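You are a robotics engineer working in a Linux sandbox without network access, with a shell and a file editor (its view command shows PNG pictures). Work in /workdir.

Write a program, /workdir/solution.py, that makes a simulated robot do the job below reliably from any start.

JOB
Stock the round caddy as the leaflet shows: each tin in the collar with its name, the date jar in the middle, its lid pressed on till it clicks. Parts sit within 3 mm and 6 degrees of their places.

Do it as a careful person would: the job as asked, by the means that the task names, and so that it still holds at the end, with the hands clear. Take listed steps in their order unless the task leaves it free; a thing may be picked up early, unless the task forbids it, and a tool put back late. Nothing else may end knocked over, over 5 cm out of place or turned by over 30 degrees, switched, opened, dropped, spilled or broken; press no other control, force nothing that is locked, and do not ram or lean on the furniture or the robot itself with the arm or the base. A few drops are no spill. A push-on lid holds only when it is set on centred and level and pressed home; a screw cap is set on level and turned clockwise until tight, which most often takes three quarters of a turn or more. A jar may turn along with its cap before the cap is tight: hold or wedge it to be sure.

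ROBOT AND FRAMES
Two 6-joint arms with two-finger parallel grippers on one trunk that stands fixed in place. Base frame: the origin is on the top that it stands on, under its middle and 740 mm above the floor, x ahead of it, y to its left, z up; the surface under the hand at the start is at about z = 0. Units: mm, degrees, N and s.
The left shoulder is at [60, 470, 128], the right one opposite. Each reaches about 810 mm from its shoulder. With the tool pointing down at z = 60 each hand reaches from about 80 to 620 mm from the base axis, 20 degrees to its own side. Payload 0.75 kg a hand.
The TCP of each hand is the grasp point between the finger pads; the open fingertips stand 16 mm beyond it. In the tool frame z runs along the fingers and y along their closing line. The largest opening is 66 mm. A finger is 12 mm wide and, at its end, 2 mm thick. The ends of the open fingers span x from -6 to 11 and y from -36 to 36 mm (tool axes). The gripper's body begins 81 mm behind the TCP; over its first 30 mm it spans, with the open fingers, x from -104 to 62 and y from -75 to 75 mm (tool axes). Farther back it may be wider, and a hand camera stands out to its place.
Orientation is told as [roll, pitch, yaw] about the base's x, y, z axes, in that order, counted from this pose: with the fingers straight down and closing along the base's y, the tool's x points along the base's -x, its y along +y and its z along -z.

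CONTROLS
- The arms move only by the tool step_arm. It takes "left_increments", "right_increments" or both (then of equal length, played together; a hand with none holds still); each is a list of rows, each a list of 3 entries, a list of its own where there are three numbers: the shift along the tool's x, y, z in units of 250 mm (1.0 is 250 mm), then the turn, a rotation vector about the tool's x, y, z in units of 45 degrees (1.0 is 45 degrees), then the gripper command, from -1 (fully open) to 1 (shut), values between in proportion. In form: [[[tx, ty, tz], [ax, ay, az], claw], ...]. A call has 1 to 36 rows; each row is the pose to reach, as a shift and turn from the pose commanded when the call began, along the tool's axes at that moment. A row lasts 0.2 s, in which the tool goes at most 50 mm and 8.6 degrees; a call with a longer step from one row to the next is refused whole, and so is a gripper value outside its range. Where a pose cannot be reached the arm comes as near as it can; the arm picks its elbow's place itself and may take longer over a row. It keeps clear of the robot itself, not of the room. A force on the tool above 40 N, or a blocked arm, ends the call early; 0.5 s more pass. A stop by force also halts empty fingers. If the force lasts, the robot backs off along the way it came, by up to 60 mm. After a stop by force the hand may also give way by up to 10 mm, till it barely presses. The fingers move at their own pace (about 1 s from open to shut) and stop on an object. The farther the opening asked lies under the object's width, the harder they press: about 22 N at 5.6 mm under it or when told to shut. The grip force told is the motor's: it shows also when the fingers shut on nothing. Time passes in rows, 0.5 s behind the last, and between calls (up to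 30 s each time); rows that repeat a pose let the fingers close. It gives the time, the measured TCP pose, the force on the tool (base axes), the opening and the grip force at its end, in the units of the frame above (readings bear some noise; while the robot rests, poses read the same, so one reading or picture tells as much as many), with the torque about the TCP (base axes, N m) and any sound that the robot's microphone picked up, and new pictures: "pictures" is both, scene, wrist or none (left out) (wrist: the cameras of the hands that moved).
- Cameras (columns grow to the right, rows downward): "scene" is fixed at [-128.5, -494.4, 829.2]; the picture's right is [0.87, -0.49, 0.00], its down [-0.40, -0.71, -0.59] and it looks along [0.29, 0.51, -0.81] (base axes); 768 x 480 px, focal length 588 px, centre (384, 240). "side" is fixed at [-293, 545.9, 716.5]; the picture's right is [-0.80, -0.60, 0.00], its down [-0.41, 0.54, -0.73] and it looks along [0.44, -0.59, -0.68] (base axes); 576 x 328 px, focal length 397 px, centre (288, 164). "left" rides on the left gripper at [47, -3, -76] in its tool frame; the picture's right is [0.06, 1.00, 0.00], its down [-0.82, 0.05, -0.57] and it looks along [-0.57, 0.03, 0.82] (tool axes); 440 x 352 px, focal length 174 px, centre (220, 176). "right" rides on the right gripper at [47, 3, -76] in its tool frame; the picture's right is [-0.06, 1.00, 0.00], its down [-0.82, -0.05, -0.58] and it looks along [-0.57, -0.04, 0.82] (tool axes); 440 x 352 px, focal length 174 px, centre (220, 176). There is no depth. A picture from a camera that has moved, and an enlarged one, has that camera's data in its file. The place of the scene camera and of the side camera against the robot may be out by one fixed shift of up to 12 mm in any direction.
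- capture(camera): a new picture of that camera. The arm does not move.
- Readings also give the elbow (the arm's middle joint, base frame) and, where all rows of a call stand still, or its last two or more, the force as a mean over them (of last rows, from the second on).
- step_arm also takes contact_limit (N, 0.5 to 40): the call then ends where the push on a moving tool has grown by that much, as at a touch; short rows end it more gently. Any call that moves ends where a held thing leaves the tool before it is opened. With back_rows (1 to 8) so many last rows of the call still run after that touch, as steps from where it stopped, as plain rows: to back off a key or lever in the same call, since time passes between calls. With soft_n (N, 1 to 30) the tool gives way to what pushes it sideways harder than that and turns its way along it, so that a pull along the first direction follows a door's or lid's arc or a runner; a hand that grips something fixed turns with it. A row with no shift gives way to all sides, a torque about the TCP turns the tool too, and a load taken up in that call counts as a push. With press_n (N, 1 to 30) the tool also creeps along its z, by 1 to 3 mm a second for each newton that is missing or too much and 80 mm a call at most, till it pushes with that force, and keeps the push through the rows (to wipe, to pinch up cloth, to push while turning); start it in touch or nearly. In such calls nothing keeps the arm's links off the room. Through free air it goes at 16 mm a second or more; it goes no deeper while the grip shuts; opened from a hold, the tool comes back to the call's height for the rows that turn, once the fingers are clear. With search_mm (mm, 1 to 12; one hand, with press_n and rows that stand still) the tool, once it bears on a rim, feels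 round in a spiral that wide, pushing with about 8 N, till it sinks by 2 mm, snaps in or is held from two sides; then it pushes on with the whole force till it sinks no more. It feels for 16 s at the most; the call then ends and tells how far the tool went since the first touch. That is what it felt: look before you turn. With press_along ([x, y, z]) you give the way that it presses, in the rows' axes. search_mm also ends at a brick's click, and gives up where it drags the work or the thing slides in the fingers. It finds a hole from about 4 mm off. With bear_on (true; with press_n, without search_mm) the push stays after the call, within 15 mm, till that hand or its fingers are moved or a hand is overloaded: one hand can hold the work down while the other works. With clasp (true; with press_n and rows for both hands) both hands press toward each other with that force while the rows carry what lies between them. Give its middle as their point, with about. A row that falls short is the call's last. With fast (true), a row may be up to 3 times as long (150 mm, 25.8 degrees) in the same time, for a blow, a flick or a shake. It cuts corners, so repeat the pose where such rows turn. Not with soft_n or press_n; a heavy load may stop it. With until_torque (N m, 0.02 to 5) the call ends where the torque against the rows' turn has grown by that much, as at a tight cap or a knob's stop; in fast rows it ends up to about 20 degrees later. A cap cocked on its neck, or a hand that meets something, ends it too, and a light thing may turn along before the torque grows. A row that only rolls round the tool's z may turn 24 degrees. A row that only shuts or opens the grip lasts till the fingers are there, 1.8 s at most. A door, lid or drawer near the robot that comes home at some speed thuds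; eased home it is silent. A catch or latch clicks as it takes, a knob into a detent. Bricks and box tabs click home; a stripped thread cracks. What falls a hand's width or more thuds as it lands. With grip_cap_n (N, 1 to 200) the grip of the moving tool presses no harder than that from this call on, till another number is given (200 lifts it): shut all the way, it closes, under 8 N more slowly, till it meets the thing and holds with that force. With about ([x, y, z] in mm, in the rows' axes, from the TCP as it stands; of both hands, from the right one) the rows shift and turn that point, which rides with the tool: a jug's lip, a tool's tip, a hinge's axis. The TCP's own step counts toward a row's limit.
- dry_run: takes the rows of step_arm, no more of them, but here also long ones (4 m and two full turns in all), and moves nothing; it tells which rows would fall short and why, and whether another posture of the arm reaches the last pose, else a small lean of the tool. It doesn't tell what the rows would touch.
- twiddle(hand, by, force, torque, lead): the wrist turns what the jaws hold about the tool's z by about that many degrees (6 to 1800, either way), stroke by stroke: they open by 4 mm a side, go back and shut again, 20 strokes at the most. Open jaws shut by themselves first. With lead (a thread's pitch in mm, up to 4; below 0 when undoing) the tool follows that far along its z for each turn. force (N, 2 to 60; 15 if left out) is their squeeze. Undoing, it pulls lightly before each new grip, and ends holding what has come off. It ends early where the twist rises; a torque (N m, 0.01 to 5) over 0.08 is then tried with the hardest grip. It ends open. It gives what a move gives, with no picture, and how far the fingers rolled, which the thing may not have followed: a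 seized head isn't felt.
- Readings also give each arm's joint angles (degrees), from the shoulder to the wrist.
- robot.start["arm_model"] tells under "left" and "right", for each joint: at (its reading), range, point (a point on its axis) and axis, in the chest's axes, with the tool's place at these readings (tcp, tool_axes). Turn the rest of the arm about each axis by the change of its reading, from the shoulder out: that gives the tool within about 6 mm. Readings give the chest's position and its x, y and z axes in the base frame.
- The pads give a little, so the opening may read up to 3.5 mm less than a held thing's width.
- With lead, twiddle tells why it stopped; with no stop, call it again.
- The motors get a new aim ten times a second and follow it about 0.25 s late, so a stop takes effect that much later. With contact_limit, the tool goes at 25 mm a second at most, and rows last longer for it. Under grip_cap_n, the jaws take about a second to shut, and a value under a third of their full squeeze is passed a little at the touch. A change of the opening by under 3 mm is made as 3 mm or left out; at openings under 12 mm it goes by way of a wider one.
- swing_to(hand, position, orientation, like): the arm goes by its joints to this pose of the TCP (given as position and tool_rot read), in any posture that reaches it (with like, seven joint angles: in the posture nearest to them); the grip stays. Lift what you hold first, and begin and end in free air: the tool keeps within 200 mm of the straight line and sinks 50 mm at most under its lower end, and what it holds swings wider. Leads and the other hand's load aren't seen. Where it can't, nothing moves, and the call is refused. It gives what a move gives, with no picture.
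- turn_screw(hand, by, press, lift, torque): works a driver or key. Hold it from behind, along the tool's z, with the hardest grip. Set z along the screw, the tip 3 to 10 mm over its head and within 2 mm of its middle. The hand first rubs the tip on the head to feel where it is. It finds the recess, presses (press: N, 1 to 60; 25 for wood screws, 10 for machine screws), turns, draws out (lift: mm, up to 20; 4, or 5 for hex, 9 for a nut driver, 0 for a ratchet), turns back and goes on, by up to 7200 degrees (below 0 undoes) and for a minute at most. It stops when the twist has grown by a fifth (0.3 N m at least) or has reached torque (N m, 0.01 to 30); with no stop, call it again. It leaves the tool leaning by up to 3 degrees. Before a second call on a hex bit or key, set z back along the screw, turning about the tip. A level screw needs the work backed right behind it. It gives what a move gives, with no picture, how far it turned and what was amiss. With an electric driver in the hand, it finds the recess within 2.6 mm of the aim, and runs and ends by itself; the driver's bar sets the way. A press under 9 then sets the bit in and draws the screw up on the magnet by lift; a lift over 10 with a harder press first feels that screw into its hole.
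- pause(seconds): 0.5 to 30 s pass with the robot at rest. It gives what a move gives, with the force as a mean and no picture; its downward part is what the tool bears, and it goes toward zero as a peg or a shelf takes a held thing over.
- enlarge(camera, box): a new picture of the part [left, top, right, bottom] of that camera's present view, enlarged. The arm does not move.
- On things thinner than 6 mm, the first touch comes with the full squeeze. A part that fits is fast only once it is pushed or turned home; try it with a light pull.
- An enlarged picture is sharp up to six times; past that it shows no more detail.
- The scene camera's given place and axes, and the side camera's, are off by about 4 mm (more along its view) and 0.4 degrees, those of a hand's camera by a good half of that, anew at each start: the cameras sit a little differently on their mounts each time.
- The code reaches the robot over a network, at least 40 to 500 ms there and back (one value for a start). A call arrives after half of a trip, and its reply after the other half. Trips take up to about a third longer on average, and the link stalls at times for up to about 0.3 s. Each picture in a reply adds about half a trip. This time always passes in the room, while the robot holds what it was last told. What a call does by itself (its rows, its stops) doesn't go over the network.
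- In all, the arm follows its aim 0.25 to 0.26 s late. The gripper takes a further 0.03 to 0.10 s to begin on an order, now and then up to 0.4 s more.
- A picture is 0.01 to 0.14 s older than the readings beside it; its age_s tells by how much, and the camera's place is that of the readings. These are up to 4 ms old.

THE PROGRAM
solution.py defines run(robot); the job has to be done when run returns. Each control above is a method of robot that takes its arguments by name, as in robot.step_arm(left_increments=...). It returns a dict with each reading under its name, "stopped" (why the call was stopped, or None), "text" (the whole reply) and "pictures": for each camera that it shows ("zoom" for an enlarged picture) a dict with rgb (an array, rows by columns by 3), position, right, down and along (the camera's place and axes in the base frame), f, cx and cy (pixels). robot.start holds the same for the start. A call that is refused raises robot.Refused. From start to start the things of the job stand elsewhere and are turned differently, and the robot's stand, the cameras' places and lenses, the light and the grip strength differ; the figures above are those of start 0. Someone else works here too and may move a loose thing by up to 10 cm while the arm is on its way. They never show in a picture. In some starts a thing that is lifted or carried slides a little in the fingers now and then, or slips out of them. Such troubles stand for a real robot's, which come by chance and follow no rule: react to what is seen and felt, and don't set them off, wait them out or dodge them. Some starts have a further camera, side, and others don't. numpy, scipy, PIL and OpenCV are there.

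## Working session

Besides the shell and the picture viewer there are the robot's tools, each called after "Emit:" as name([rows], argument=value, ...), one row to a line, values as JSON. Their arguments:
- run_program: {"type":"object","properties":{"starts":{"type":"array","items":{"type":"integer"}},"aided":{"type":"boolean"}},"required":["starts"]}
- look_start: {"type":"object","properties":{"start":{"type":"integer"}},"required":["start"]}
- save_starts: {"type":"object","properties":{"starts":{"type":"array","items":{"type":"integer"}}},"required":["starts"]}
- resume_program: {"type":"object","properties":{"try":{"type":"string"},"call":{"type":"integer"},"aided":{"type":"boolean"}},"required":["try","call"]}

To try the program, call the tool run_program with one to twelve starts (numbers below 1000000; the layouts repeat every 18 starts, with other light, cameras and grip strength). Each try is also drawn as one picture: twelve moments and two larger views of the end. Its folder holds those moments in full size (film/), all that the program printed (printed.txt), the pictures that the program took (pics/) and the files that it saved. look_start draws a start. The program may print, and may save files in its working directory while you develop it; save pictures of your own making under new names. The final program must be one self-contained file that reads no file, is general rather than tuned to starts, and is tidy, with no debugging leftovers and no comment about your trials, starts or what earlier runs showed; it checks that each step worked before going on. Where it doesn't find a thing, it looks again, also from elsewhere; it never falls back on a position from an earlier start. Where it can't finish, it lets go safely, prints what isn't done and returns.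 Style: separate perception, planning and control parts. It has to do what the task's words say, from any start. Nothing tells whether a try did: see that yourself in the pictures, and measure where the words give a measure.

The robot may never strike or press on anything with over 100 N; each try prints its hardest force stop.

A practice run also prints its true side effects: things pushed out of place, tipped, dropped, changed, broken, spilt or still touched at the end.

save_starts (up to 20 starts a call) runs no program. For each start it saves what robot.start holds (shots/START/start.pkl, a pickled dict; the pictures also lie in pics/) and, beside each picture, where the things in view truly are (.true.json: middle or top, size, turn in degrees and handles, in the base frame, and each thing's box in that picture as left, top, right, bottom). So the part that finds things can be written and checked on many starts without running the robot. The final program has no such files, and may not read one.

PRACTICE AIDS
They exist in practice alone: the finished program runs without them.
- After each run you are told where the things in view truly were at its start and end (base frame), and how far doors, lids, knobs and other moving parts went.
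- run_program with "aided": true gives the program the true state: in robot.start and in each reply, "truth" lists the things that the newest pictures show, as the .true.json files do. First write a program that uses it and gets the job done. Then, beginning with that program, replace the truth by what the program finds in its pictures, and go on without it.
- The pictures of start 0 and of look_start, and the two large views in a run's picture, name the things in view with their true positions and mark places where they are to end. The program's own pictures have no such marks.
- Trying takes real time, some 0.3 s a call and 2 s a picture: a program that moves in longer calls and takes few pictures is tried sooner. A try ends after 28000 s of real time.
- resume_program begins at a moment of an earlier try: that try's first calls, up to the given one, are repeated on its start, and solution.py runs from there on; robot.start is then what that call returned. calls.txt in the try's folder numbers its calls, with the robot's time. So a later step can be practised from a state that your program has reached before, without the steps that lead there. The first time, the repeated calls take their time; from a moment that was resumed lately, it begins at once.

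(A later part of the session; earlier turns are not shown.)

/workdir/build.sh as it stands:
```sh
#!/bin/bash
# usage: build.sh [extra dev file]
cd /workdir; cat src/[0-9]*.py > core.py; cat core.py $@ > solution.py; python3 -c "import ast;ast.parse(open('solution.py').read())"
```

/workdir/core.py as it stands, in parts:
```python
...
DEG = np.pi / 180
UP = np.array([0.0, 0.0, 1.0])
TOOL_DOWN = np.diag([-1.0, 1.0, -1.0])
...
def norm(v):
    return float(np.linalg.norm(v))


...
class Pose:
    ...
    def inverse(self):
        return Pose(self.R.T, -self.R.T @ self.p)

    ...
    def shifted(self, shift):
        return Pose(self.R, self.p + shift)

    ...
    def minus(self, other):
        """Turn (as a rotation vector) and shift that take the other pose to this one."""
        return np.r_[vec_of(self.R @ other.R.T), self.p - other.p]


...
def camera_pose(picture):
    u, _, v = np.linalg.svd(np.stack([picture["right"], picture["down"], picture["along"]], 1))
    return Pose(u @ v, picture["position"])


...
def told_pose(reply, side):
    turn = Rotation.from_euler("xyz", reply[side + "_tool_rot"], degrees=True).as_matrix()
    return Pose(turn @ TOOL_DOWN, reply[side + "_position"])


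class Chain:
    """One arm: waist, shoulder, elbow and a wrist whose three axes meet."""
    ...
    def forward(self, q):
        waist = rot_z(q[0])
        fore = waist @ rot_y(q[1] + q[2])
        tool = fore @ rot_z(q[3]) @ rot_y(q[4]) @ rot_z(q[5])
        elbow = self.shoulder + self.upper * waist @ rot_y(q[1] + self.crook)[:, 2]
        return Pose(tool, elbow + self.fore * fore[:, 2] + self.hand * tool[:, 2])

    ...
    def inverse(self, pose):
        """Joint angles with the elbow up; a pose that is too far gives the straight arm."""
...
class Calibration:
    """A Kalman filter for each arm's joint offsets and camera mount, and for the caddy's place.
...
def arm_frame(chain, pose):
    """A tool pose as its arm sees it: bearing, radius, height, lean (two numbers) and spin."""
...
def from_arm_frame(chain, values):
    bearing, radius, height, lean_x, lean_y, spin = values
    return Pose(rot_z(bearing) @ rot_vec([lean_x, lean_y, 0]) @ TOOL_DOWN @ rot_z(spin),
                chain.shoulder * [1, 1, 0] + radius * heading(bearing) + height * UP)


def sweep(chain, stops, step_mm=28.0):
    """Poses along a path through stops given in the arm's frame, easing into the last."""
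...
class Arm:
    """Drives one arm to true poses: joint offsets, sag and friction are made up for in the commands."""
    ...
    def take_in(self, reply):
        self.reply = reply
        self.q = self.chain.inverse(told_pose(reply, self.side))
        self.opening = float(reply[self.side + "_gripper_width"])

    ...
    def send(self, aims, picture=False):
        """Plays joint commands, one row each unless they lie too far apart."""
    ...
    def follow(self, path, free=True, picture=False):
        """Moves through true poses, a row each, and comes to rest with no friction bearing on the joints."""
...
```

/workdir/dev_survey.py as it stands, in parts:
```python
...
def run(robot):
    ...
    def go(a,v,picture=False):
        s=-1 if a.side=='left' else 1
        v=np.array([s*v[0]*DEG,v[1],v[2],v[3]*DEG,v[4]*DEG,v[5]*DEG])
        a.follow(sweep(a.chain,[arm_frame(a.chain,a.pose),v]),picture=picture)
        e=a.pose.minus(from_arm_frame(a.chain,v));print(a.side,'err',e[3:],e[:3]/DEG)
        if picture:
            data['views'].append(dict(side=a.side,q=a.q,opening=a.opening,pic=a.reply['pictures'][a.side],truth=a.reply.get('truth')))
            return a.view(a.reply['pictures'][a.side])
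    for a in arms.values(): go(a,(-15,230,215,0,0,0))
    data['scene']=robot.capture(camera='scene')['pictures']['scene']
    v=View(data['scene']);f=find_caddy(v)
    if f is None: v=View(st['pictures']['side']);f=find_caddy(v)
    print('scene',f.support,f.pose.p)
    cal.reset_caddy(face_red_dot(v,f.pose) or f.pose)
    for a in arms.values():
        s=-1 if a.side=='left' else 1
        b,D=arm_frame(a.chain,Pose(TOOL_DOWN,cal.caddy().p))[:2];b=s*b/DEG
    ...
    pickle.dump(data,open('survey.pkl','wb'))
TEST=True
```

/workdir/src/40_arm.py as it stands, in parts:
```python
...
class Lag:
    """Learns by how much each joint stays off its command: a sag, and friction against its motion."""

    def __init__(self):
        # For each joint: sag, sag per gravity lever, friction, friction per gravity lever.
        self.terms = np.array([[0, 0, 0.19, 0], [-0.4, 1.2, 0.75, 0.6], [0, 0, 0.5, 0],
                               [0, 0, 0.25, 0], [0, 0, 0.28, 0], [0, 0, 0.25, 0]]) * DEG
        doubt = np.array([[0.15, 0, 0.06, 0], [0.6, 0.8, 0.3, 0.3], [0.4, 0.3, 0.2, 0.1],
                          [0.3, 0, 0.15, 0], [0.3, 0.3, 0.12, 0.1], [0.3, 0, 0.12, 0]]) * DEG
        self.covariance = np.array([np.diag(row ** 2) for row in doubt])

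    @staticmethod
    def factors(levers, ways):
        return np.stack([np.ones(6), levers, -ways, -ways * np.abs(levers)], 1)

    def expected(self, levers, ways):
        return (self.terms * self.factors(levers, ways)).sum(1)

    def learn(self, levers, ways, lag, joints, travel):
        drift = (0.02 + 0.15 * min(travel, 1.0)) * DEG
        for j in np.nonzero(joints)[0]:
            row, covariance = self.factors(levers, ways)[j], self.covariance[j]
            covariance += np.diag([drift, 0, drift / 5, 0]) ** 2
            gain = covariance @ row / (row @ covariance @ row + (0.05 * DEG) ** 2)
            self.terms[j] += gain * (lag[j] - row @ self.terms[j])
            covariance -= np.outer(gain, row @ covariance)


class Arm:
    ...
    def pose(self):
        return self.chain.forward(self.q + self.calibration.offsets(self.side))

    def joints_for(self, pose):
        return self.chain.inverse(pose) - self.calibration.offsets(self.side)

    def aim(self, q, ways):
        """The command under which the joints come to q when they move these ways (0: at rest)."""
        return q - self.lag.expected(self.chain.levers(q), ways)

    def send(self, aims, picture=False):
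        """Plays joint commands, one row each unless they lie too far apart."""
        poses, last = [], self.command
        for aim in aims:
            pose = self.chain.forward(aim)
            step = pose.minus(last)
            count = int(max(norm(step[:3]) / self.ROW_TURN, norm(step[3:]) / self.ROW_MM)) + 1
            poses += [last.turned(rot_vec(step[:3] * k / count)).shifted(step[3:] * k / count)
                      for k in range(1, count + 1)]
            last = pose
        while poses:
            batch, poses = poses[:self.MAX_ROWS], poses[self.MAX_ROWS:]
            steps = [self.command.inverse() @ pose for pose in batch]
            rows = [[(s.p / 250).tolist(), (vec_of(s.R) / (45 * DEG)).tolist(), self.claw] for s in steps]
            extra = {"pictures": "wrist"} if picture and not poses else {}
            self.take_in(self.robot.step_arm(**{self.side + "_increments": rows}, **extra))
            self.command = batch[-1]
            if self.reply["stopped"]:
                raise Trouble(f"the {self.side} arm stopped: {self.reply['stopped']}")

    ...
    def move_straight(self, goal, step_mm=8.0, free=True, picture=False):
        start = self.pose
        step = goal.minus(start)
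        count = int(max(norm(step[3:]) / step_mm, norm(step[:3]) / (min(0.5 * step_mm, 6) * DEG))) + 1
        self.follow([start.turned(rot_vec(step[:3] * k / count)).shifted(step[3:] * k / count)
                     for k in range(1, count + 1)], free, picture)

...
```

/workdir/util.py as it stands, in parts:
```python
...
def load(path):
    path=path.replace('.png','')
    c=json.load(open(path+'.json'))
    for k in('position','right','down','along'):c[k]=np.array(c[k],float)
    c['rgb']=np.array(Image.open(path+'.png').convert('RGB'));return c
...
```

```bash
cd /workdir; cat runs/005_start3/printed.txt | cut -c1-140 | head -64
```

```text
left err [-1.76  0.87 -2.1 ] [-1.14  0.01 -0.1 ]
right err [-0.56  0.53 -0.3 ] [ 1.28 -0.24  0.3 ]
scene 0.8221053932656509 [322.25  11.38 -10.  ]
left err [-7.67 -4.03  1.9 ] [ 0.01 -0.22  0.11]
   fit 0.87 734 [-10.    12.15  -2.4 ] [ 1.4   2.3  -1.29]
left err [-1.58 -1.42 -0.64] [ 0.01 -0.19 -0.07]
   fit 0.87 702 [ 1.8  -1.23  0.1 ] [ 0.04 -0.03  0.02]
left err [-1.92 -0.04  3.91] [-0.62  0.14 -0.06]
   fit 0.87 706 [0.14 0.05 0.42] [-0.24  0.12  0.  ]
left err [ 2.54 -0.8   2.32] [-0.16 -0.58  0.11]
   fit 0.84 736 [ 0.09 -0.15 -0.4 ] [-0.03 -0.03  0.05]
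left err [ 1.09  0.3  -0.05] [0.14 0.1  0.3 ]
   fit 0.87 664 [0.14 0.24 0.11] [ 0.04 -0.04  0.05]
[-0.07  0.25 -0.18  1.44 -2.42 -1.87  0.02  0.09 -0.02 -0.48  0.49 -0.61] 
 [0.67 0.29 0.35 0.14 0.24 0.47 0.14 0.15 0.25 0.77 0.97 1.  ] [330.41  14.04  -1.67]
left err [-1.95 -1.97 -0.19] [-0.31 -0.08 -0.2 ]
left err [-1.6   0.62 -2.24] [-0.68  0.43 -0.02]
left err [ 0.99 -2.26  0.85] [-0.74  0.23 -0.64]
left err [1.09 0.69 2.53] [-0.1  -0.75 -0.35]
left err [-1.06  0.2   1.14] [-0.43 -0.25 -0.19]
left err [ 1.37 -0.52 -3.23] [-0.38  1.08  0.04]
left err [-3.27 -2.12 -0.76] [ 0.27 -0.1  -0.37]
   small 0 [-1.73 -0.21 -1.32] [ 0.08  0.05 -0.06] [0. 0. 0.]
   small 1 [-2.8  -1.48  2.37] [ 0.03 -0.08 -0.04] [0. 0. 0.]
   small 2 [-2.8  -0.69  1.08] [-0.06  0.1  -0.04] [0. 0. 0.]
   small 3 [-1.87 -1.33  0.59] [-0.    0.    0.05] [ 0.81 -0.29  0.71]
   small 4 [-1.09 -1.52  1.23] [-0.13 -0.18 -0.01] [0. 0. 0.]
   small 5 [ 0.13 -0.29 -0.84] [ 0.04 -0.08 -0.01] [0. 0. 0.]
   small 6 [ 1.14  0.5  -1.02] [ 0.21  0.02 -0.12] [0. 0. 0.]
   small 7 [ 0.37  0.34 -1.48] [ 0.15 -0.11 -0.13] [-0.3  0.2  0. ]
   small 8 [-0.75  0.45  1.3 ] [ 0.06  0.07 -0.16] [0. 0. 0.]
   small 9 [0.04 0.08 0.58] [-0.03 -0.2   0.02] [0. 0. 0.]
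   small 10 [-0.97 -0.36 -0.04] [ 0.15  0.11 -0.06] [0. 0. 0.]
   small 11 [-0.87 -0.53  0.65] [ 0.07 -0.16  0.03] [0.3  0.   0.52]
   small 12 [ 0.62 -0.79  0.95] [-0.21 -0.07  0.29] [0. 0. 0.]
   small 13 [ 1.45  0.41 -1.68] [-0.12 -0.02  0.28] [0. 0. 0.]
   small 14 [ 1.13 -0.82 -1.3 ] [-0.17 -0.15 -0.03] [0. 0. 0.]
   small 15 [-0.14 -1.15 -0.26] [-0.21 -0.06 -0.02] [1.01 0.52 0.4 ]
[[-0.09  0.   -0.02  0.  ]
 [-0.43  1.02  0.31  0.9 ]
 [-0.15  0.09  0.2  -0.05]
 [ 0.22  0.    0.03  0.  ]
 [ 0.11 -0.02  0.06  0.03]
 [-0.    0.   -0.17  0.  ]]
left err [-0.74  0.44 -1.67] [0.13 0.17 0.  ]
left err [-0.74  0.79 -2.53] [-1.39 -0.28 -0.14]
right err [-2.76  1.36 -0.5 ] [-0.91 -1.21 -0.49]
   fit 0.76 739 [-15.72 -16.11  -1.28] [-1.77  1.47  1.2 ]
right err [-0.56  2.54 -2.46] [-0.24 -0.36 -0.01]
   fit 0.77 691 [-0.3  -2.59 -0.33] [ 0.05  0.01 -0.06]
right err [ 0.17 -3.08  4.77] [ 0.06 -0.25 -0.07]
   fit 0.76 729 [-1.09 -0.64  0.15] [-0.17  0.07  0.1 ]
right err [0.36 2.3  0.97] [ 0.46 -0.33 -0.39]
   fit 0.71 726 [-0.52 -0.67 -0.53] [ 0.12  0.06 -0.02]
right err [-0.7  -1.69  2.46] [ 0.42 -0.31  0.49]
   fit 0.73 691 [-0.31 -0.61  0.09] [-0.12  0.14  0.18]
[ 0.22  0.27 -0.22 -0.4  -2.32  1.84  0.06  0.01  0.03 -1.22 -1.43 -0.23] 
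 [0.17 0.29 0.37 0.14 0.24 0.39 0.14 0.15 0.25 0.75 0.86 1.02] [326.27  11.16  -1.68]
right err [-0.08  3.29 -0.74] [0.44 0.5  0.17]
right err [1.4  1.46 0.07] [ 0.42  0.47 -0.03]
right err [-0.83 -1.51 -0.4 ] [ 0.25 -0.16  0.04]
right err [ 0.64 -1.64  1.42] [-0.12 -0.63  0.  ]
right err [ 0.06 -0.55 -0.58] [-0.09 -0.41  0.05]
right err [-0.09  0.93 -1.27] [0.64 0.47 0.21]
```

```bash
cd /workdir; cat > dev_step.py <<'EOF'

import pickle
np.set_printoptions(precision=2,suppress=True,linewidth=200)
def run(robot):
    st=robot.start
    chains={s:Chain(st,s) for s in('left','right')}
    mounts={s:told_pose(st,s).inverse()@camera_pose(st['pictures'][s]) for s in chains}
    cal=Calibration(chains,mounts);arms={s:Arm(robot,s,chains[s],cal) for s in chains}
    a=arms['right'];a.follow(sweep(a.chain,[arm_frame(a.chain,a.pose),np.array([0,230,215,0,0,0.])]))
    a=arms['left'];a.follow(sweep(a.chain,[arm_frame(a.chain,a.pose),np.array([-1.,480,140,0,0,0.])]))
    q0=a.chain.inverse(a.command);log=[]
    W=np.array([.25,1.3,.55,.4,.35,.3])*DEG
    def show(tag,c):
        log.append((a.reply['clock'],c.copy(),a.q.copy(),a.reply))
        print('%-6s'%tag,a.reply['clock'],(a.q-q0)/DEG,'e',(a.q-c)/DEG)
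    for k,ps in((2,(.5,1,2,4,8)),(3,()),(4,(.5,2)),(3.5,()),(3,(2,)),(2.5,()),(2,()),(1.5,()),(1,()),(0,(.5,1,2,4,8)),(1,(2,4))):
        c=q0+k*W;a.send([c]);show(str(k),c)
        for p in ps: a.take_in(robot.pause(seconds=p));show('  p',c)
    t=a.reply['clock'];a.send([c]*10);print('10 rows',a.reply['clock']-t)
    p=a.command
    o=robot.swing_to(hand='left',position=p.p.tolist(),orientation=Rotation.from_matrix(p.R@TOOL_DOWN).as_euler('xyz',degrees=True).tolist());a.take_in(o);show('swing',c)
    print(o['text'][:200])
    a.send([c]);show('hold',c)
    o=robot.dry_run(left_increments=[[[0,0,.1],[0,0,0],-1],[[-1,0,.1],[0,0,0],-1]]);print(o)
    pickle.dump(log,open('log.pkl','wb'))
EOF
./build.sh dev_step.py
```

```text
(no output)
```

Emit:
run_program(starts=[3], aided=true)

```text
start 3: the program ran to its end; ended at 73 s after 32 calls; force stops 0; side effects: none; picture: runs/006_start3/film.png
truly, at the start (base frame, mm): round caddy middle [319.0, 11.0, 16.0], turned 174.0 degrees; walnut tin middle [152.0, -194.0, 27.0], turned -131.0 degrees; sesame tin middle [441.0, 286.0, 30.0], turned 50.0 degrees; coconut tin middle [144.0, 331.0, 23.0], turned 57.0 degrees; cardamom tin middle [263.0, -372.0, 28.0], turned 44.0 degrees; ghee tin middle [229.0, 251.0, 33.0], turned -6.0 degrees; pumpkin seed tin middle [260.0, -209.0, 33.0], turned -144.0 degrees; cashew tin middle [281.0, 327.0, 33.0], turned 2.0 degrees; pistachio tin middle [296.0, 232.0, 33.0], turned -90.0 degrees; date jar middle [378.0, -223.0, 43.0], turned 149.0 degrees; date jar lid middle [360.0, -310.0, 28.0], turned 90.0 degrees; jar board middle [305.0, -265.0, 5.0], turned -90.0 degrees; tin board middle [305.0, 265.0, 5.0], turned -90.0 degrees; leaflet middle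 [589.0, 83.0, 133.0], turned -90.0 degrees
truly, at the end (base frame, mm): round caddy middle [319.0, 11.0, 16.0], turned 174.0 degrees; walnut tin middle [152.0, -194.0, 27.0], turned -131.0 degrees; sesame tin middle [441.0, 286.0, 30.0], turned 50.0 degrees; coconut tin middle [144.0, 331.0, 23.0], turned 57.0 degrees; cardamom tin middle [263.0, -372.0, 28.0], turned 44.0 degrees; ghee tin middle [229.0, 251.0, 33.0], turned -6.0 degrees; pumpkin seed tin middle [260.0, -209.0, 33.0], turned -144.0 degrees; cashew tin middle [281.0, 327.0, 33.0], turned 2.0 degrees; pistachio tin middle [296.0, 232.0, 33.0], turned -90.0 degrees; date jar middle [378.0, -223.0, 43.0], turned 149.0 degrees; date jar lid middle [360.0, -310.0, 28.0], turned 90.0 degrees; tin board middle [305.0, 265.0, 5.0], turned -90.0 degrees; leaflet middle [589.0, 83.0, 133.0], turned -90.0 degrees; jar board middle [305.0, -265.0, 5.0], turned -90.0 degrees
-57.5]
left_force: [2.4, -2.6, 6.1]
left_ft_torque: [0.24, 0.12, 0.0]
left_gripper_width: 66.0
left_grip_force: 0.0
left_joint
hold   72.5 [0.14 1.52 0.68 0.72 0.33 0.26] e [-0.11  0.22  0.13  0.32 -0.02 -0.04]
{'stopped': None, 'text': 'left hand would fall short: row 2 (row 2: the arm is stretched; short by 152.0 mm and 0.0 degrees; no clear posture reaches the last pose from here)', 'left hand would fall short': 'row 2 (row 2: the arm is stretched; short by 152.0 mm and 0.0 degrees; no clear posture reaches the last pose from here)', 'truth': [{'name': 'round caddy', 'centre': [319.0, 11.0, 16.0], 'size': [276.0, 276.0, 32.0], 'yaw': 174.0, 'tilt': 0, 'foot_top_z': [0.0, 32.0]}, {'name': 'walnut tin', 'centre': [152.0, -194.0, 27.0], 'size': [50.0, 50.0, 46.0], 'yaw': -131.0, 'tilt': 12, 'foot_top_z': [-2.0, 57.0]}, {'name': 'sesame tin',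 'centre': [441.0, 286.0, 30.0], 'size': [50.0, 50.0, 46.0], 'yaw': 50.0, 'tilt': 23, 'foot_top_z': [-5.0, 65.0]}, {'name': 'coconut tin', 'centre': [144.0, 331.0, 23.0], 'size': [50.0, 50.0, 46.0], 'yaw': 57.0, 'tilt': 0, 'foot_top_z': [0.0, 46.0]}, {'name': 'cardamom tin', 'centre': [263.0, -372.0, 28.0], 'size': [50.0, 50.0, 46.0], 'yaw': 44.0, 'tilt': 15, 'foot_top_z': [-3.0, 59.0]}, {'name': 'ghee tin', 'centre': [229.0, 251.0, 33.0], 'size': [50.0, 50.0, 46.0], 'yaw': -6.0, 'tilt': 0, 'foot_top_z': [10.0, 56.0]}, {'name': 'pumpkin seed tin', 'centre': [260.0, -209.0, 33.0], 'size': [50.0, 50.0, 46.0], 'yaw': -144.0, 'tilt': 0, 'foot_top_z': [10.0, 56.0]}, {'name': 'cashew tin', 'centre': [281.0, 327.0, 33.0], 'size': [50.0, 50.0, 46.0], 'yaw': 2.0, 'tilt': 0, 'foot_top_z': [10.0, 56.0]}, {'name': 'pistachio tin', 'centre': [296.0, 232.0, 33.0], 'size': [50.0, 50.0, 46.0], 'yaw': -90.0, 'tilt': 0, 'foot_top_z': [10.0, 56.0]}, {'name': 'date jar', 'centre': [378.0, -223.0, 43.0], 'size': [58.0, 58.0, 66.0], 'yaw': 149.0, 'tilt': 0, 'foot_top_z': [10.0, 76.0]}, {'name': 'date jar lid', 'centre': [360.0, -310.0, 28.0], 'size': [58.0, 58.0, 35.0], 'yaw': 90.0, 'tilt': 0, 'foot_top_z': [10.0, 45.0]}, {'name': 'tin board', 'centre': [305.0, 265.0, 5.0], 'size': [170.0, 250.0, 10.0], 'yaw': -90.0, 'tilt': 0, 'foot_top_z': [0.0, 10.0]}, {'name': 'leaflet', 'centre': [589.0, 83.0, 133.0], 'size': [420.0, 193.0, 265.0], 'yaw': -90.0, 'tilt': 0, 'foot_top_z': [0.0, 265.0]}, {'name': 'jar board', 'centre': [305.0, -265.0, 5.0], 'size': [170.0, 250.0, 10.0], 'yaw': -90.0, 'tilt': 0, 'foot_top_z': [0.0, 10.0]}], 'pictures': {}}
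```

```bash
cd /workdir; cat runs/006_start3/printed.txt | cut -c1-600
```

```text
2      9.5 [0.35 1.39 1.17 0.82 0.46 0.36] e [-0.15 -1.21  0.07  0.02 -0.24 -0.24]
  p    10.6 [0.44 1.48 1.21 0.83 0.53 0.46] e [-0.06 -1.12  0.11  0.03 -0.17 -0.14]
  p    12.2 [0.45 1.5  1.27 0.83 0.55 0.47] e [-0.05 -1.1   0.17  0.03 -0.15 -0.13]
  p    14.8 [0.44 1.54 1.33 0.83 0.55 0.46] e [-0.06 -1.06  0.23  0.03 -0.15 -0.14]
  p    19.4 [0.46 1.56 1.51 0.83 0.55 0.47] e [-0.04 -1.04  0.41  0.03 -0.15 -0.13]
  p    28.0 [0.52 1.7  1.51 0.83 0.61 0.44] e [ 0.02 -0.9   0.41  0.03 -0.09 -0.16]
3      28.8 [0.61 3.01 1.53 1.2  0.87 0.99] e [-0.14 -0.89 -0.12  0.   -0.18  0.09]
4      29.6 [0.87 4.42 1.71 1.58 1.47 1.23] e [-0.13 -0.78 -0.49 -0.02  0.07  0.03]
  p    30.7 [0.9  4.43 1.81 1.58 1.46 1.26] e [-0.1  -0.77 -0.39 -0.02  0.06  0.06]
  p    33.3 [0.91 4.4  2.01 1.59 1.39 1.26] e [-0.09 -0.8  -0.19 -0.01 -0.01  0.06]
3.5    34.2 [0.9  4.44 1.98 1.58 1.38 1.25] e [ 0.02 -0.11  0.05  0.18  0.15  0.2 ]
3      35.1 [0.81 4.49 1.71 1.27 1.31 1.19] e [0.06 0.59 0.06 0.07 0.26 0.29]
  p    37.7 [0.8  4.45 1.57 1.26 1.38 1.18] e [ 0.05  0.55 -0.08  0.06  0.33  0.28]
2.5    38.5 [0.72 4.41 1.48 1.2  1.23 0.71] e [ 0.09  1.16  0.11  0.2   0.35 -0.04]
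2      39.3 [0.61 4.19 1.37 0.98 1.06 0.62] e [0.11 1.59 0.27 0.18 0.36 0.02]
1.5    40.1 [0.55 3.67 0.88 0.66 0.87 0.59] e [0.18 1.72 0.06 0.06 0.35 0.14]
1      40.9 [0.43 2.72 0.63 0.43 0.67 0.48] e [0.18 1.42 0.08 0.03 0.32 0.18]
0      41.7 [0.19 1.46 0.24 0.31 0.53 0.26] e [0.19 1.46 0.24 0.31 0.53 0.26]
  p    42.8 [0.17 1.34 0.26 0.31 0.43 0.24] e [0.17 1.34 0.26 0.31 0.43 0.24]
  p    44.4 [0.15 1.27 0.25 0.31 0.4  0.22] e [0.15 1.27 0.25 0.31 0.4  0.22]
  p    47.0 [0.12 1.17 0.23 0.31 0.33 0.19] e [0.12 1.17 0.23 0.31 0.33 0.19]
  p    51.6 [0.16 1.07 0.07 0.21 0.28 0.34] e [0.16 1.07 0.07 0.21 0.28 0.34]
  p    60.2 [ 0.1   0.88 -0.02  0.2   0.27  0.28] e [ 0.1   0.88 -0.02  0.2   0.27  0.28]
1      61.1 [0.1  0.92 0.18 0.61 0.13 0.23] e [-0.15 -0.38 -0.37  0.21 -0.22 -0.07]
  p    63.7 [0.12 0.91 0.28 0.61 0.14 0.26] e [-0.13 -0.39 -0.27  0.21 -0.21 -0.04]
  p    68.3 [0.14 1.01 0.29 0.61 0.22 0.28] e [-0.11 -0.29 -0.26  0.21 -0.13 -0.02]
10 rows 2.6000000000000085
swing  71.7 [0.11 1.49 0.58 0.71 0.35 0.24] e [-0.14  0.19  0.03  0.31  0.   -0.06]
clock: 71.7
left_position: [320.1, 70.8, 129.0]
left_tool_rot: [0.7, 1.9, -57.5]
left_force: [2.4, -2.6, 6.1]
left_ft_torque: [0.24, 0.12, 0.0]
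left_gripper_width: 66.0
left_grip_force: 0.0
left_joint
hold   72.5 [0.14 1.52 0.68 0.72 0.33 0.26] e [-0.11  0.22  0.13  0.32 -0.02 -0.04]
{'stopped': None, 'text': 'left hand would fall short: row 2 (row 2: the arm is stretched; short by 152.0 mm and 0.0 degrees; no clear posture reaches the last pose from here)', 'left hand would fall short': 'row 2 (row 2: the arm is stretched; short by 152.0 mm and 0.0 degrees; no clear posture reaches the last pose from here)', 'truth': [{'name': 'round caddy', 'centre': [319.0, 11.0, 16.0], 'size': [276.0, 276.0, 32.0], 'yaw': 174.0, 'tilt': 0, 'foot_top_z': [0.0, 32.0]}, {'name': 'walnut tin', 'centre': [152.0, -194.0, 27.0], 'size': [50.0, 50.0, 46.0], 'yaw': -131.0, 'tilt': 12, 'foot_top
```

```bash
cd /workdir; python3 - <<'EOF'
import re
s=open('src/40_arm.py').read()
s=s.replace('''[[0, 0, 0.19, 0], [-0.4, 1.2, 0.75, 0.6], [0, 0, 0.5, 0],
                               [0, 0, 0.25, 0], [0, 0, 0.28, 0], [0, 0, 0.25, 0]]''','''[[0, 0, 0.16, 0], [-0.4, 1.1, 0.65, 0.7], [0, 0, 0.4, 0],
                               [0, 0, 0.12, 0], [0, 0, 0.2, 0], [0, 0, 0.18, 0]]''')
s=s.replace('''[[0.15, 0, 0.06, 0], [0.6, 0.8, 0.3, 0.3], [0.4, 0.3, 0.2, 0.1],
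                          [0.3, 0, 0.15, 0], [0.3, 0.3, 0.12, 0.1], [0.3, 0, 0.12, 0]]''','''[[0.1, 0, 0.04, 0], [0.5, 0.6, 0.3, 0.3], [0.3, 0.3, 0.12, 0.05],
                          [0.15, 0, 0.05, 0], [0.2, 0.2, 0.06, 0.03], [0.15, 0, 0.05, 0]]''')
s=s.replace("drift / 5, 0]","drift / 10, 0]").replace("(0.05 * DEG) ** 2","self.SCATTER[j] ** 2").replace("(0.02 + 0.15 * min(travel, 1.0)) * DEG","0.3 + 1.0 * min(travel, 1.0)").replace("np.diag([drift, 0, drift / 10, 0]) ** 2","np.diag([1, 0, 0.1, 0]) ** 2 * (drift * self.SCATTER[j]) ** 2")
s=s.replace('''against its motion."""
''','''against its motion."""
    SCATTER = np.array([0.05, 0.12, 0.15, 0.12, 0.1, 0.12]) * DEG
''')
s=s.replace('''    def send(self''','''    def swing_to(self, pose):
        """Goes to a pose by the robot's own absolute move, which also makes the command known again."""
        self.command = self.chain.forward(self.aim(self.joints_for(pose), np.zeros(6)))
        angles = Rotation.from_matrix(self.command.R @ TOOL_DOWN).as_euler("xyz", degrees=True)
        self.take_in(self.robot.swing_to(hand=self.side, position=self.command.p.tolist(),
                                         orientation=angles.tolist()))

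    def send(self''')
open('src/40_arm.py','w').write(s)
EOF
cat > dev_step.py <<'EOF'

import pickle
np.set_printoptions(precision=2,suppress=True,linewidth=200)
def run(robot):
    st=robot.start
    chains={s:Chain(st,s) for s in('left','right')}
    mounts={s:told_pose(st,s).inverse()@camera_pose(st['pictures'][s]) for s in chains}
    cal=Calibration(chains,mounts);arms={s:Arm(robot,s,chains[s],cal) for s in chains}
    log=[]
    for a in arms.values():
        a.swing_to(a.pose.shifted(10*UP));a.follow(sweep(a.chain,[arm_frame(a.chain,a.pose),np.array([0,230,215,0,0,0.])]))
    rng=np.random.default_rng(0)
    for a in arms.values():
        s=-1 if a.side=='left' else 1
        for r,b,ly in((300,.6,0),(500,1,0),(570,1,-.35),(420,.8,0)):
            v=np.array([s*b,r,170,0,ly,rng.uniform(-1,1)]);a.follow(sweep(a.chain,[arm_frame(a.chain,a.pose),v]));g=from_arm_frame(a.chain,v)
            out=[a.pose.minus(g)]
            for k in range(9):
                g=g.shifted(rng.normal(size=3)*[1.5,1.5,.5] if k%3 else [0,0,-15]);q=a.q;a.move_straight(g,5)
                out.append(a.pose.minus(g));log.append((a.side,q,a.joints_for(g),a.q,a.lag.terms.copy()))
            out=np.array(out);print(a.side,r,'lat',np.hypot(out[:,3],out[:,4]).round(1),'z',out[:,5].round(1),'rot',(np.linalg.norm(out[:,:3],axis=1)/DEG).max().round(1))
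        print((a.lag.terms/DEG).T)
        a.follow(sweep(a.chain,[arm_frame(a.chain,a.pose),np.array([0,230,215,0,0,0.])]))
    pickle.dump(log,open('log.pkl','wb'))
EOF
./build.sh dev_step.py
```

```text
(no output)
```

Emit:
run_program(starts=[3], aided=true)

```text
start 3: the program ran to its end; ended at 195 s after 86 calls; force stops 0; side effects: none; picture: runs/007_start3/film.png
truly, at the start (base frame, mm): round caddy middle [319.0, 11.0, 16.0], turned 174.0 degrees; walnut tin middle [152.0, -194.0, 27.0], turned -131.0 degrees; sesame tin middle [441.0, 286.0, 30.0], turned 50.0 degrees; coconut tin middle [144.0, 331.0, 23.0], turned 57.0 degrees; cardamom tin middle [263.0, -372.0, 28.0], turned 44.0 degrees; ghee tin middle [229.0, 251.0, 33.0], turned -6.0 degrees; pumpkin seed tin middle [260.0, -209.0, 33.0], turned -144.0 degrees; cashew tin middle [281.0, 327.0, 33.0], turned 2.0 degrees; pistachio tin middle [296.0, 232.0, 33.0], turned -90.0 degrees; date jar middle [378.0, -223.0, 43.0], turned 149.0 degrees; date jar lid middle [360.0, -310.0, 28.0], turned 90.0 degrees; jar board middle [305.0, -265.0, 5.0], turned -90.0 degrees; tin board middle [305.0, 265.0, 5.0], turned -90.0 degrees; leaflet middle [589.0, 83.0, 133.0], turned -90.0 degrees
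truly, at the end (base frame, mm): round caddy middle [319.0, 11.0, 16.0], turned 174.0 degrees; walnut tin middle [152.0, -194.0, 27.0], turned -131.0 degrees; sesame tin middle [441.0, 286.0, 30.0], turned 50.0 degrees; coconut tin middle [144.0, 331.0, 23.0], turned 57.0 degrees; cardamom tin middle [263.0, -372.0, 28.0], turned 44.0 degrees; ghee tin middle [229.0, 251.0, 33.0], turned -6.0 degrees; pumpkin seed tin middle [260.0, -209.0, 33.0], turned -144.0 degrees; cashew tin middle [281.0, 327.0, 33.0], turned 2.0 degrees; pistachio tin middle [296.0, 232.0, 33.0], turned -90.0 degrees; date jar middle [378.0, -223.0, 43.0], turned 149.0 degrees; date jar lid middle [360.0, -310.0, 28.0], turned 90.0 degrees; jar board middle [305.0, -265.0, 5.0], turned -90.0 degrees; tin board middle [305.0, 265.0, 5.0], turned -90.0 degrees
left 300 lat [0.6 0.5 0.9 0.8 0.5 0.5 1.1 0.  1.2 0.1] z [-4.3  1.1  0.1 -2.  -0.  -0.3 -0.8 -0.  -1.4 -0. ] rot 0.7
left 500 lat [0.7 0.9 0.9 1.  1.4 0.7 1.1 1.1 0.3 0.7] z [ 0.6 -1.8 -2.3 -3.5 -3.5 -0.7 -1.4 -0.7 -0.9  0.3] rot 0.4
left 570 lat [0.2 0.1 0.5 1.  0.6 0.3 0.8 0.8 0.3 1.5] z [-0.6  0.8  1.9 -0.3 -0.9 -2.9 -0.4 -0.5  0.4 -0.9] rot 0.4
left 420 lat [0.7 0.7 0.9 0.4 0.8 0.5 1.1 0.6 0.9 0.2] z [-2.   1.2  1.4 -0.6  0.1  0.5 -0.4  0.8 -1.2 -0.1] rot 0.3
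[[ 0.04  0.34  0.19  0.08  0.01 -0.05]
 [ 0.    1.37  0.18  0.    0.1   0.  ]
 [ 0.12  0.38  0.37  0.04  0.19  0.1 ]
 [ 0.    0.78 -0.    0.   -0.    0.  ]]
right 300 lat [1.1 0.9 1.6 0.9 0.5 0.3 0.8 0.2 0.5 0.4] z [-5.3 -0.9 -0.5  0.9  0.8 -0.   0.4 -0.1  0.3  0. ] rot 0.9
right 500 lat [1.7 0.6 0.9 0.8 0.9 1.2 1.  0.5 0.7 0.3] z [ 1.  -1.3 -3.7 -2.   1.  -0.5 -0.3 -0.5 -1.9 -0.4] rot 0.4
right 570 lat [2.4 0.7 0.4 1.4 0.8 0.5 1.1 0.9 0.5 0.6] z [ 1.  -0.7  0.2 -0.3 -1.8  1.4  0.6  0.1 -0.8  0.1] rot 0.4
right 420 lat [2.1 0.5 1.2 1.2 1.1 0.8 0.5 0.3 0.9 0.5] z [-0.   1.2  1.1 -0.6 -0.4  0.7  0.7 -0.   0.1  0.5] rot 0.2
[[ 0.07  0.04  0.08 -0.02  0.15  0.09]
 [ 0.    1.84  0.12  0.    0.23  0.  ]
 [ 0.14  0.37  0.46  0.07  0.19  0.14]
 [ 0.    0.96  0.02  0.    0.02  0.  ]]
```

```bash
cd /workdir; cat runs/007_start3/printed.txt | cut -c1-200; python3 - <<'EOF'
import pickle,numpy as np
np.set_printoptions(precision=2,suppress=True,linewidth=200)
L=pickle.load(open('runs/007_start3/log.pkl','rb'))
want=np.degrees([l[2]-l[1] for l in L]);err=np.degrees([l[3]-l[2] for l in L])
for j in range(6):
    print(j,[(lo,int(m.sum()),float((err[m,j]*np.sign(want[m,j])).mean().round(2)),float(err[m,j].std().round(2))) for lo,hi in((0,.03),(.03,.15),(.15,.4),(.4,9)) for m in[(abs(want[:,j])>=lo)&(abs(want[:,j])<hi)] if m.any()])
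EOF
```

```text
left 300 lat [0.6 0.5 0.9 0.8 0.5 0.5 1.1 0.  1.2 0.1] z [-4.3  1.1  0.1 -2.  -0.  -0.3 -0.8 -0.  -1.4 -0. ] rot 0.7
left 500 lat [0.7 0.9 0.9 1.  1.4 0.7 1.1 1.1 0.3 0.7] z [ 0.6 -1.8 -2.3 -3.5 -3.5 -0.7 -1.4 -0.7 -0.9  0.3] rot 0.4
left 570 lat [0.2 0.1 0.5 1.  0.6 0.3 0.8 0.8 0.3 1.5] z [-0.6  0.8  1.9 -0.3 -0.9 -2.9 -0.4 -0.5  0.4 -0.9] rot 0.4
left 420 lat [0.7 0.7 0.9 0.4 0.8 0.5 1.1 0.6 0.9 0.2] z [-2.   1.2  1.4 -0.6  0.1  0.5 -0.4  0.8 -1.2 -0.1] rot 0.3
[[ 0.04  0.34  0.19  0.08  0.01 -0.05]
 [ 0.    1.37  0.18  0.    0.1   0.  ]
 [ 0.12  0.38  0.37  0.04  0.19  0.1 ]
 [ 0.    0.78 -0.    0.   -0.    0.  ]]
right 300 lat [1.1 0.9 1.6 0.9 0.5 0.3 0.8 0.2 0.5 0.4] z [-5.3 -0.9 -0.5  0.9  0.8 -0.   0.4 -0.1  0.3  0. ] rot 0.9
right 500 lat [1.7 0.6 0.9 0.8 0.9 1.2 1.  0.5 0.7 0.3] z [ 1.  -1.3 -3.7 -2.   1.  -0.5 -0.3 -0.5 -1.9 -0.4] rot 0.4
right 570 lat [2.4 0.7 0.4 1.4 0.8 0.5 1.1 0.9 0.5 0.6] z [ 1.  -0.7  0.2 -0.3 -1.8  1.4  0.6  0.1 -0.8  0.1] rot 0.4
right 420 lat [2.1 0.5 1.2 1.2 1.1 0.8 0.5 0.3 0.9 0.5] z [-0.   1.2  1.1 -0.6 -0.4  0.7  0.7 -0.   0.1  0.5] rot 0.2
[[ 0.07  0.04  0.08 -0.02  0.15  0.09]
 [ 0.    1.84  0.12  0.    0.23  0.  ]
 [ 0.14  0.37  0.46  0.07  0.19  0.14]
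 [ 0.    0.96  0.02  0.    0.02  0.  ]]
0 [(0, 12, -0.05, 0.07), (0.03, 35, 0.01, 0.07), (0.15, 23, 0.01, 0.08), (0.4, 2, -0.08, 0.08)]
1 [(0, 6, -0.01, 0.03), (0.03, 15, -0.0, 0.1), (0.15, 28, -0.05, 0.15), (0.4, 23, -0.11, 0.19)]
2 [(0, 3, 0.01, 0.05), (0.03, 10, 0.17, 0.19), (0.15, 13, -0.0, 0.12), (0.4, 46, -0.05, 0.18)]
3 [(0, 20, 0.01, 0.06), (0.03, 49, 0.01, 0.08), (0.15, 3, -0.03, 0.05)]
4 [(0, 1, 0.25, 0.0), (0.03, 14, 0.06, 0.12), (0.15, 24, 0.0, 0.14), (0.4, 33, -0.03, 0.17)]
5 [(0, 9, -0.03, 0.08), (0.03, 27, 0.04, 0.11), (0.15, 30, 0.0, 0.18), (0.4, 6, -0.06, 0.11)]
```

```bash
cd /workdir; python3 - <<'EOF'
s=open('dev_survey.py').read()
s=s.replace("TEST=True","TEST=False").replace("    st=robot.start\n","    import sys;sys.stdout=open('log.txt','w',buffering=1)\n    st=robot.start\n")
s=s.replace("for a in arms.values(): go(a,(-15,230,215,0,0,0))","for a in arms.values(): a.swing_to(a.pose.shifted(10*UP));go(a,(-15,230,215,0,0,0))")
open('dev_survey.py','w').write(s)
s=open('src/40_arm.py').read()
s=s.replace("[-0.4, 1.1, 0.65, 0.7]","[0, 1.2, 0.5, 0.8]").replace("[0, 0, 0.12, 0], [0, 0, 0.2, 0], [0, 0, 0.18, 0]","[0, 0, 0.08, 0], [0, 0, 0.2, 0], [0, 0, 0.14, 0]")
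open('src/40_arm.py','w').write(s)
EOF
./build.sh dev_survey.py
```

```text
(no output)
```

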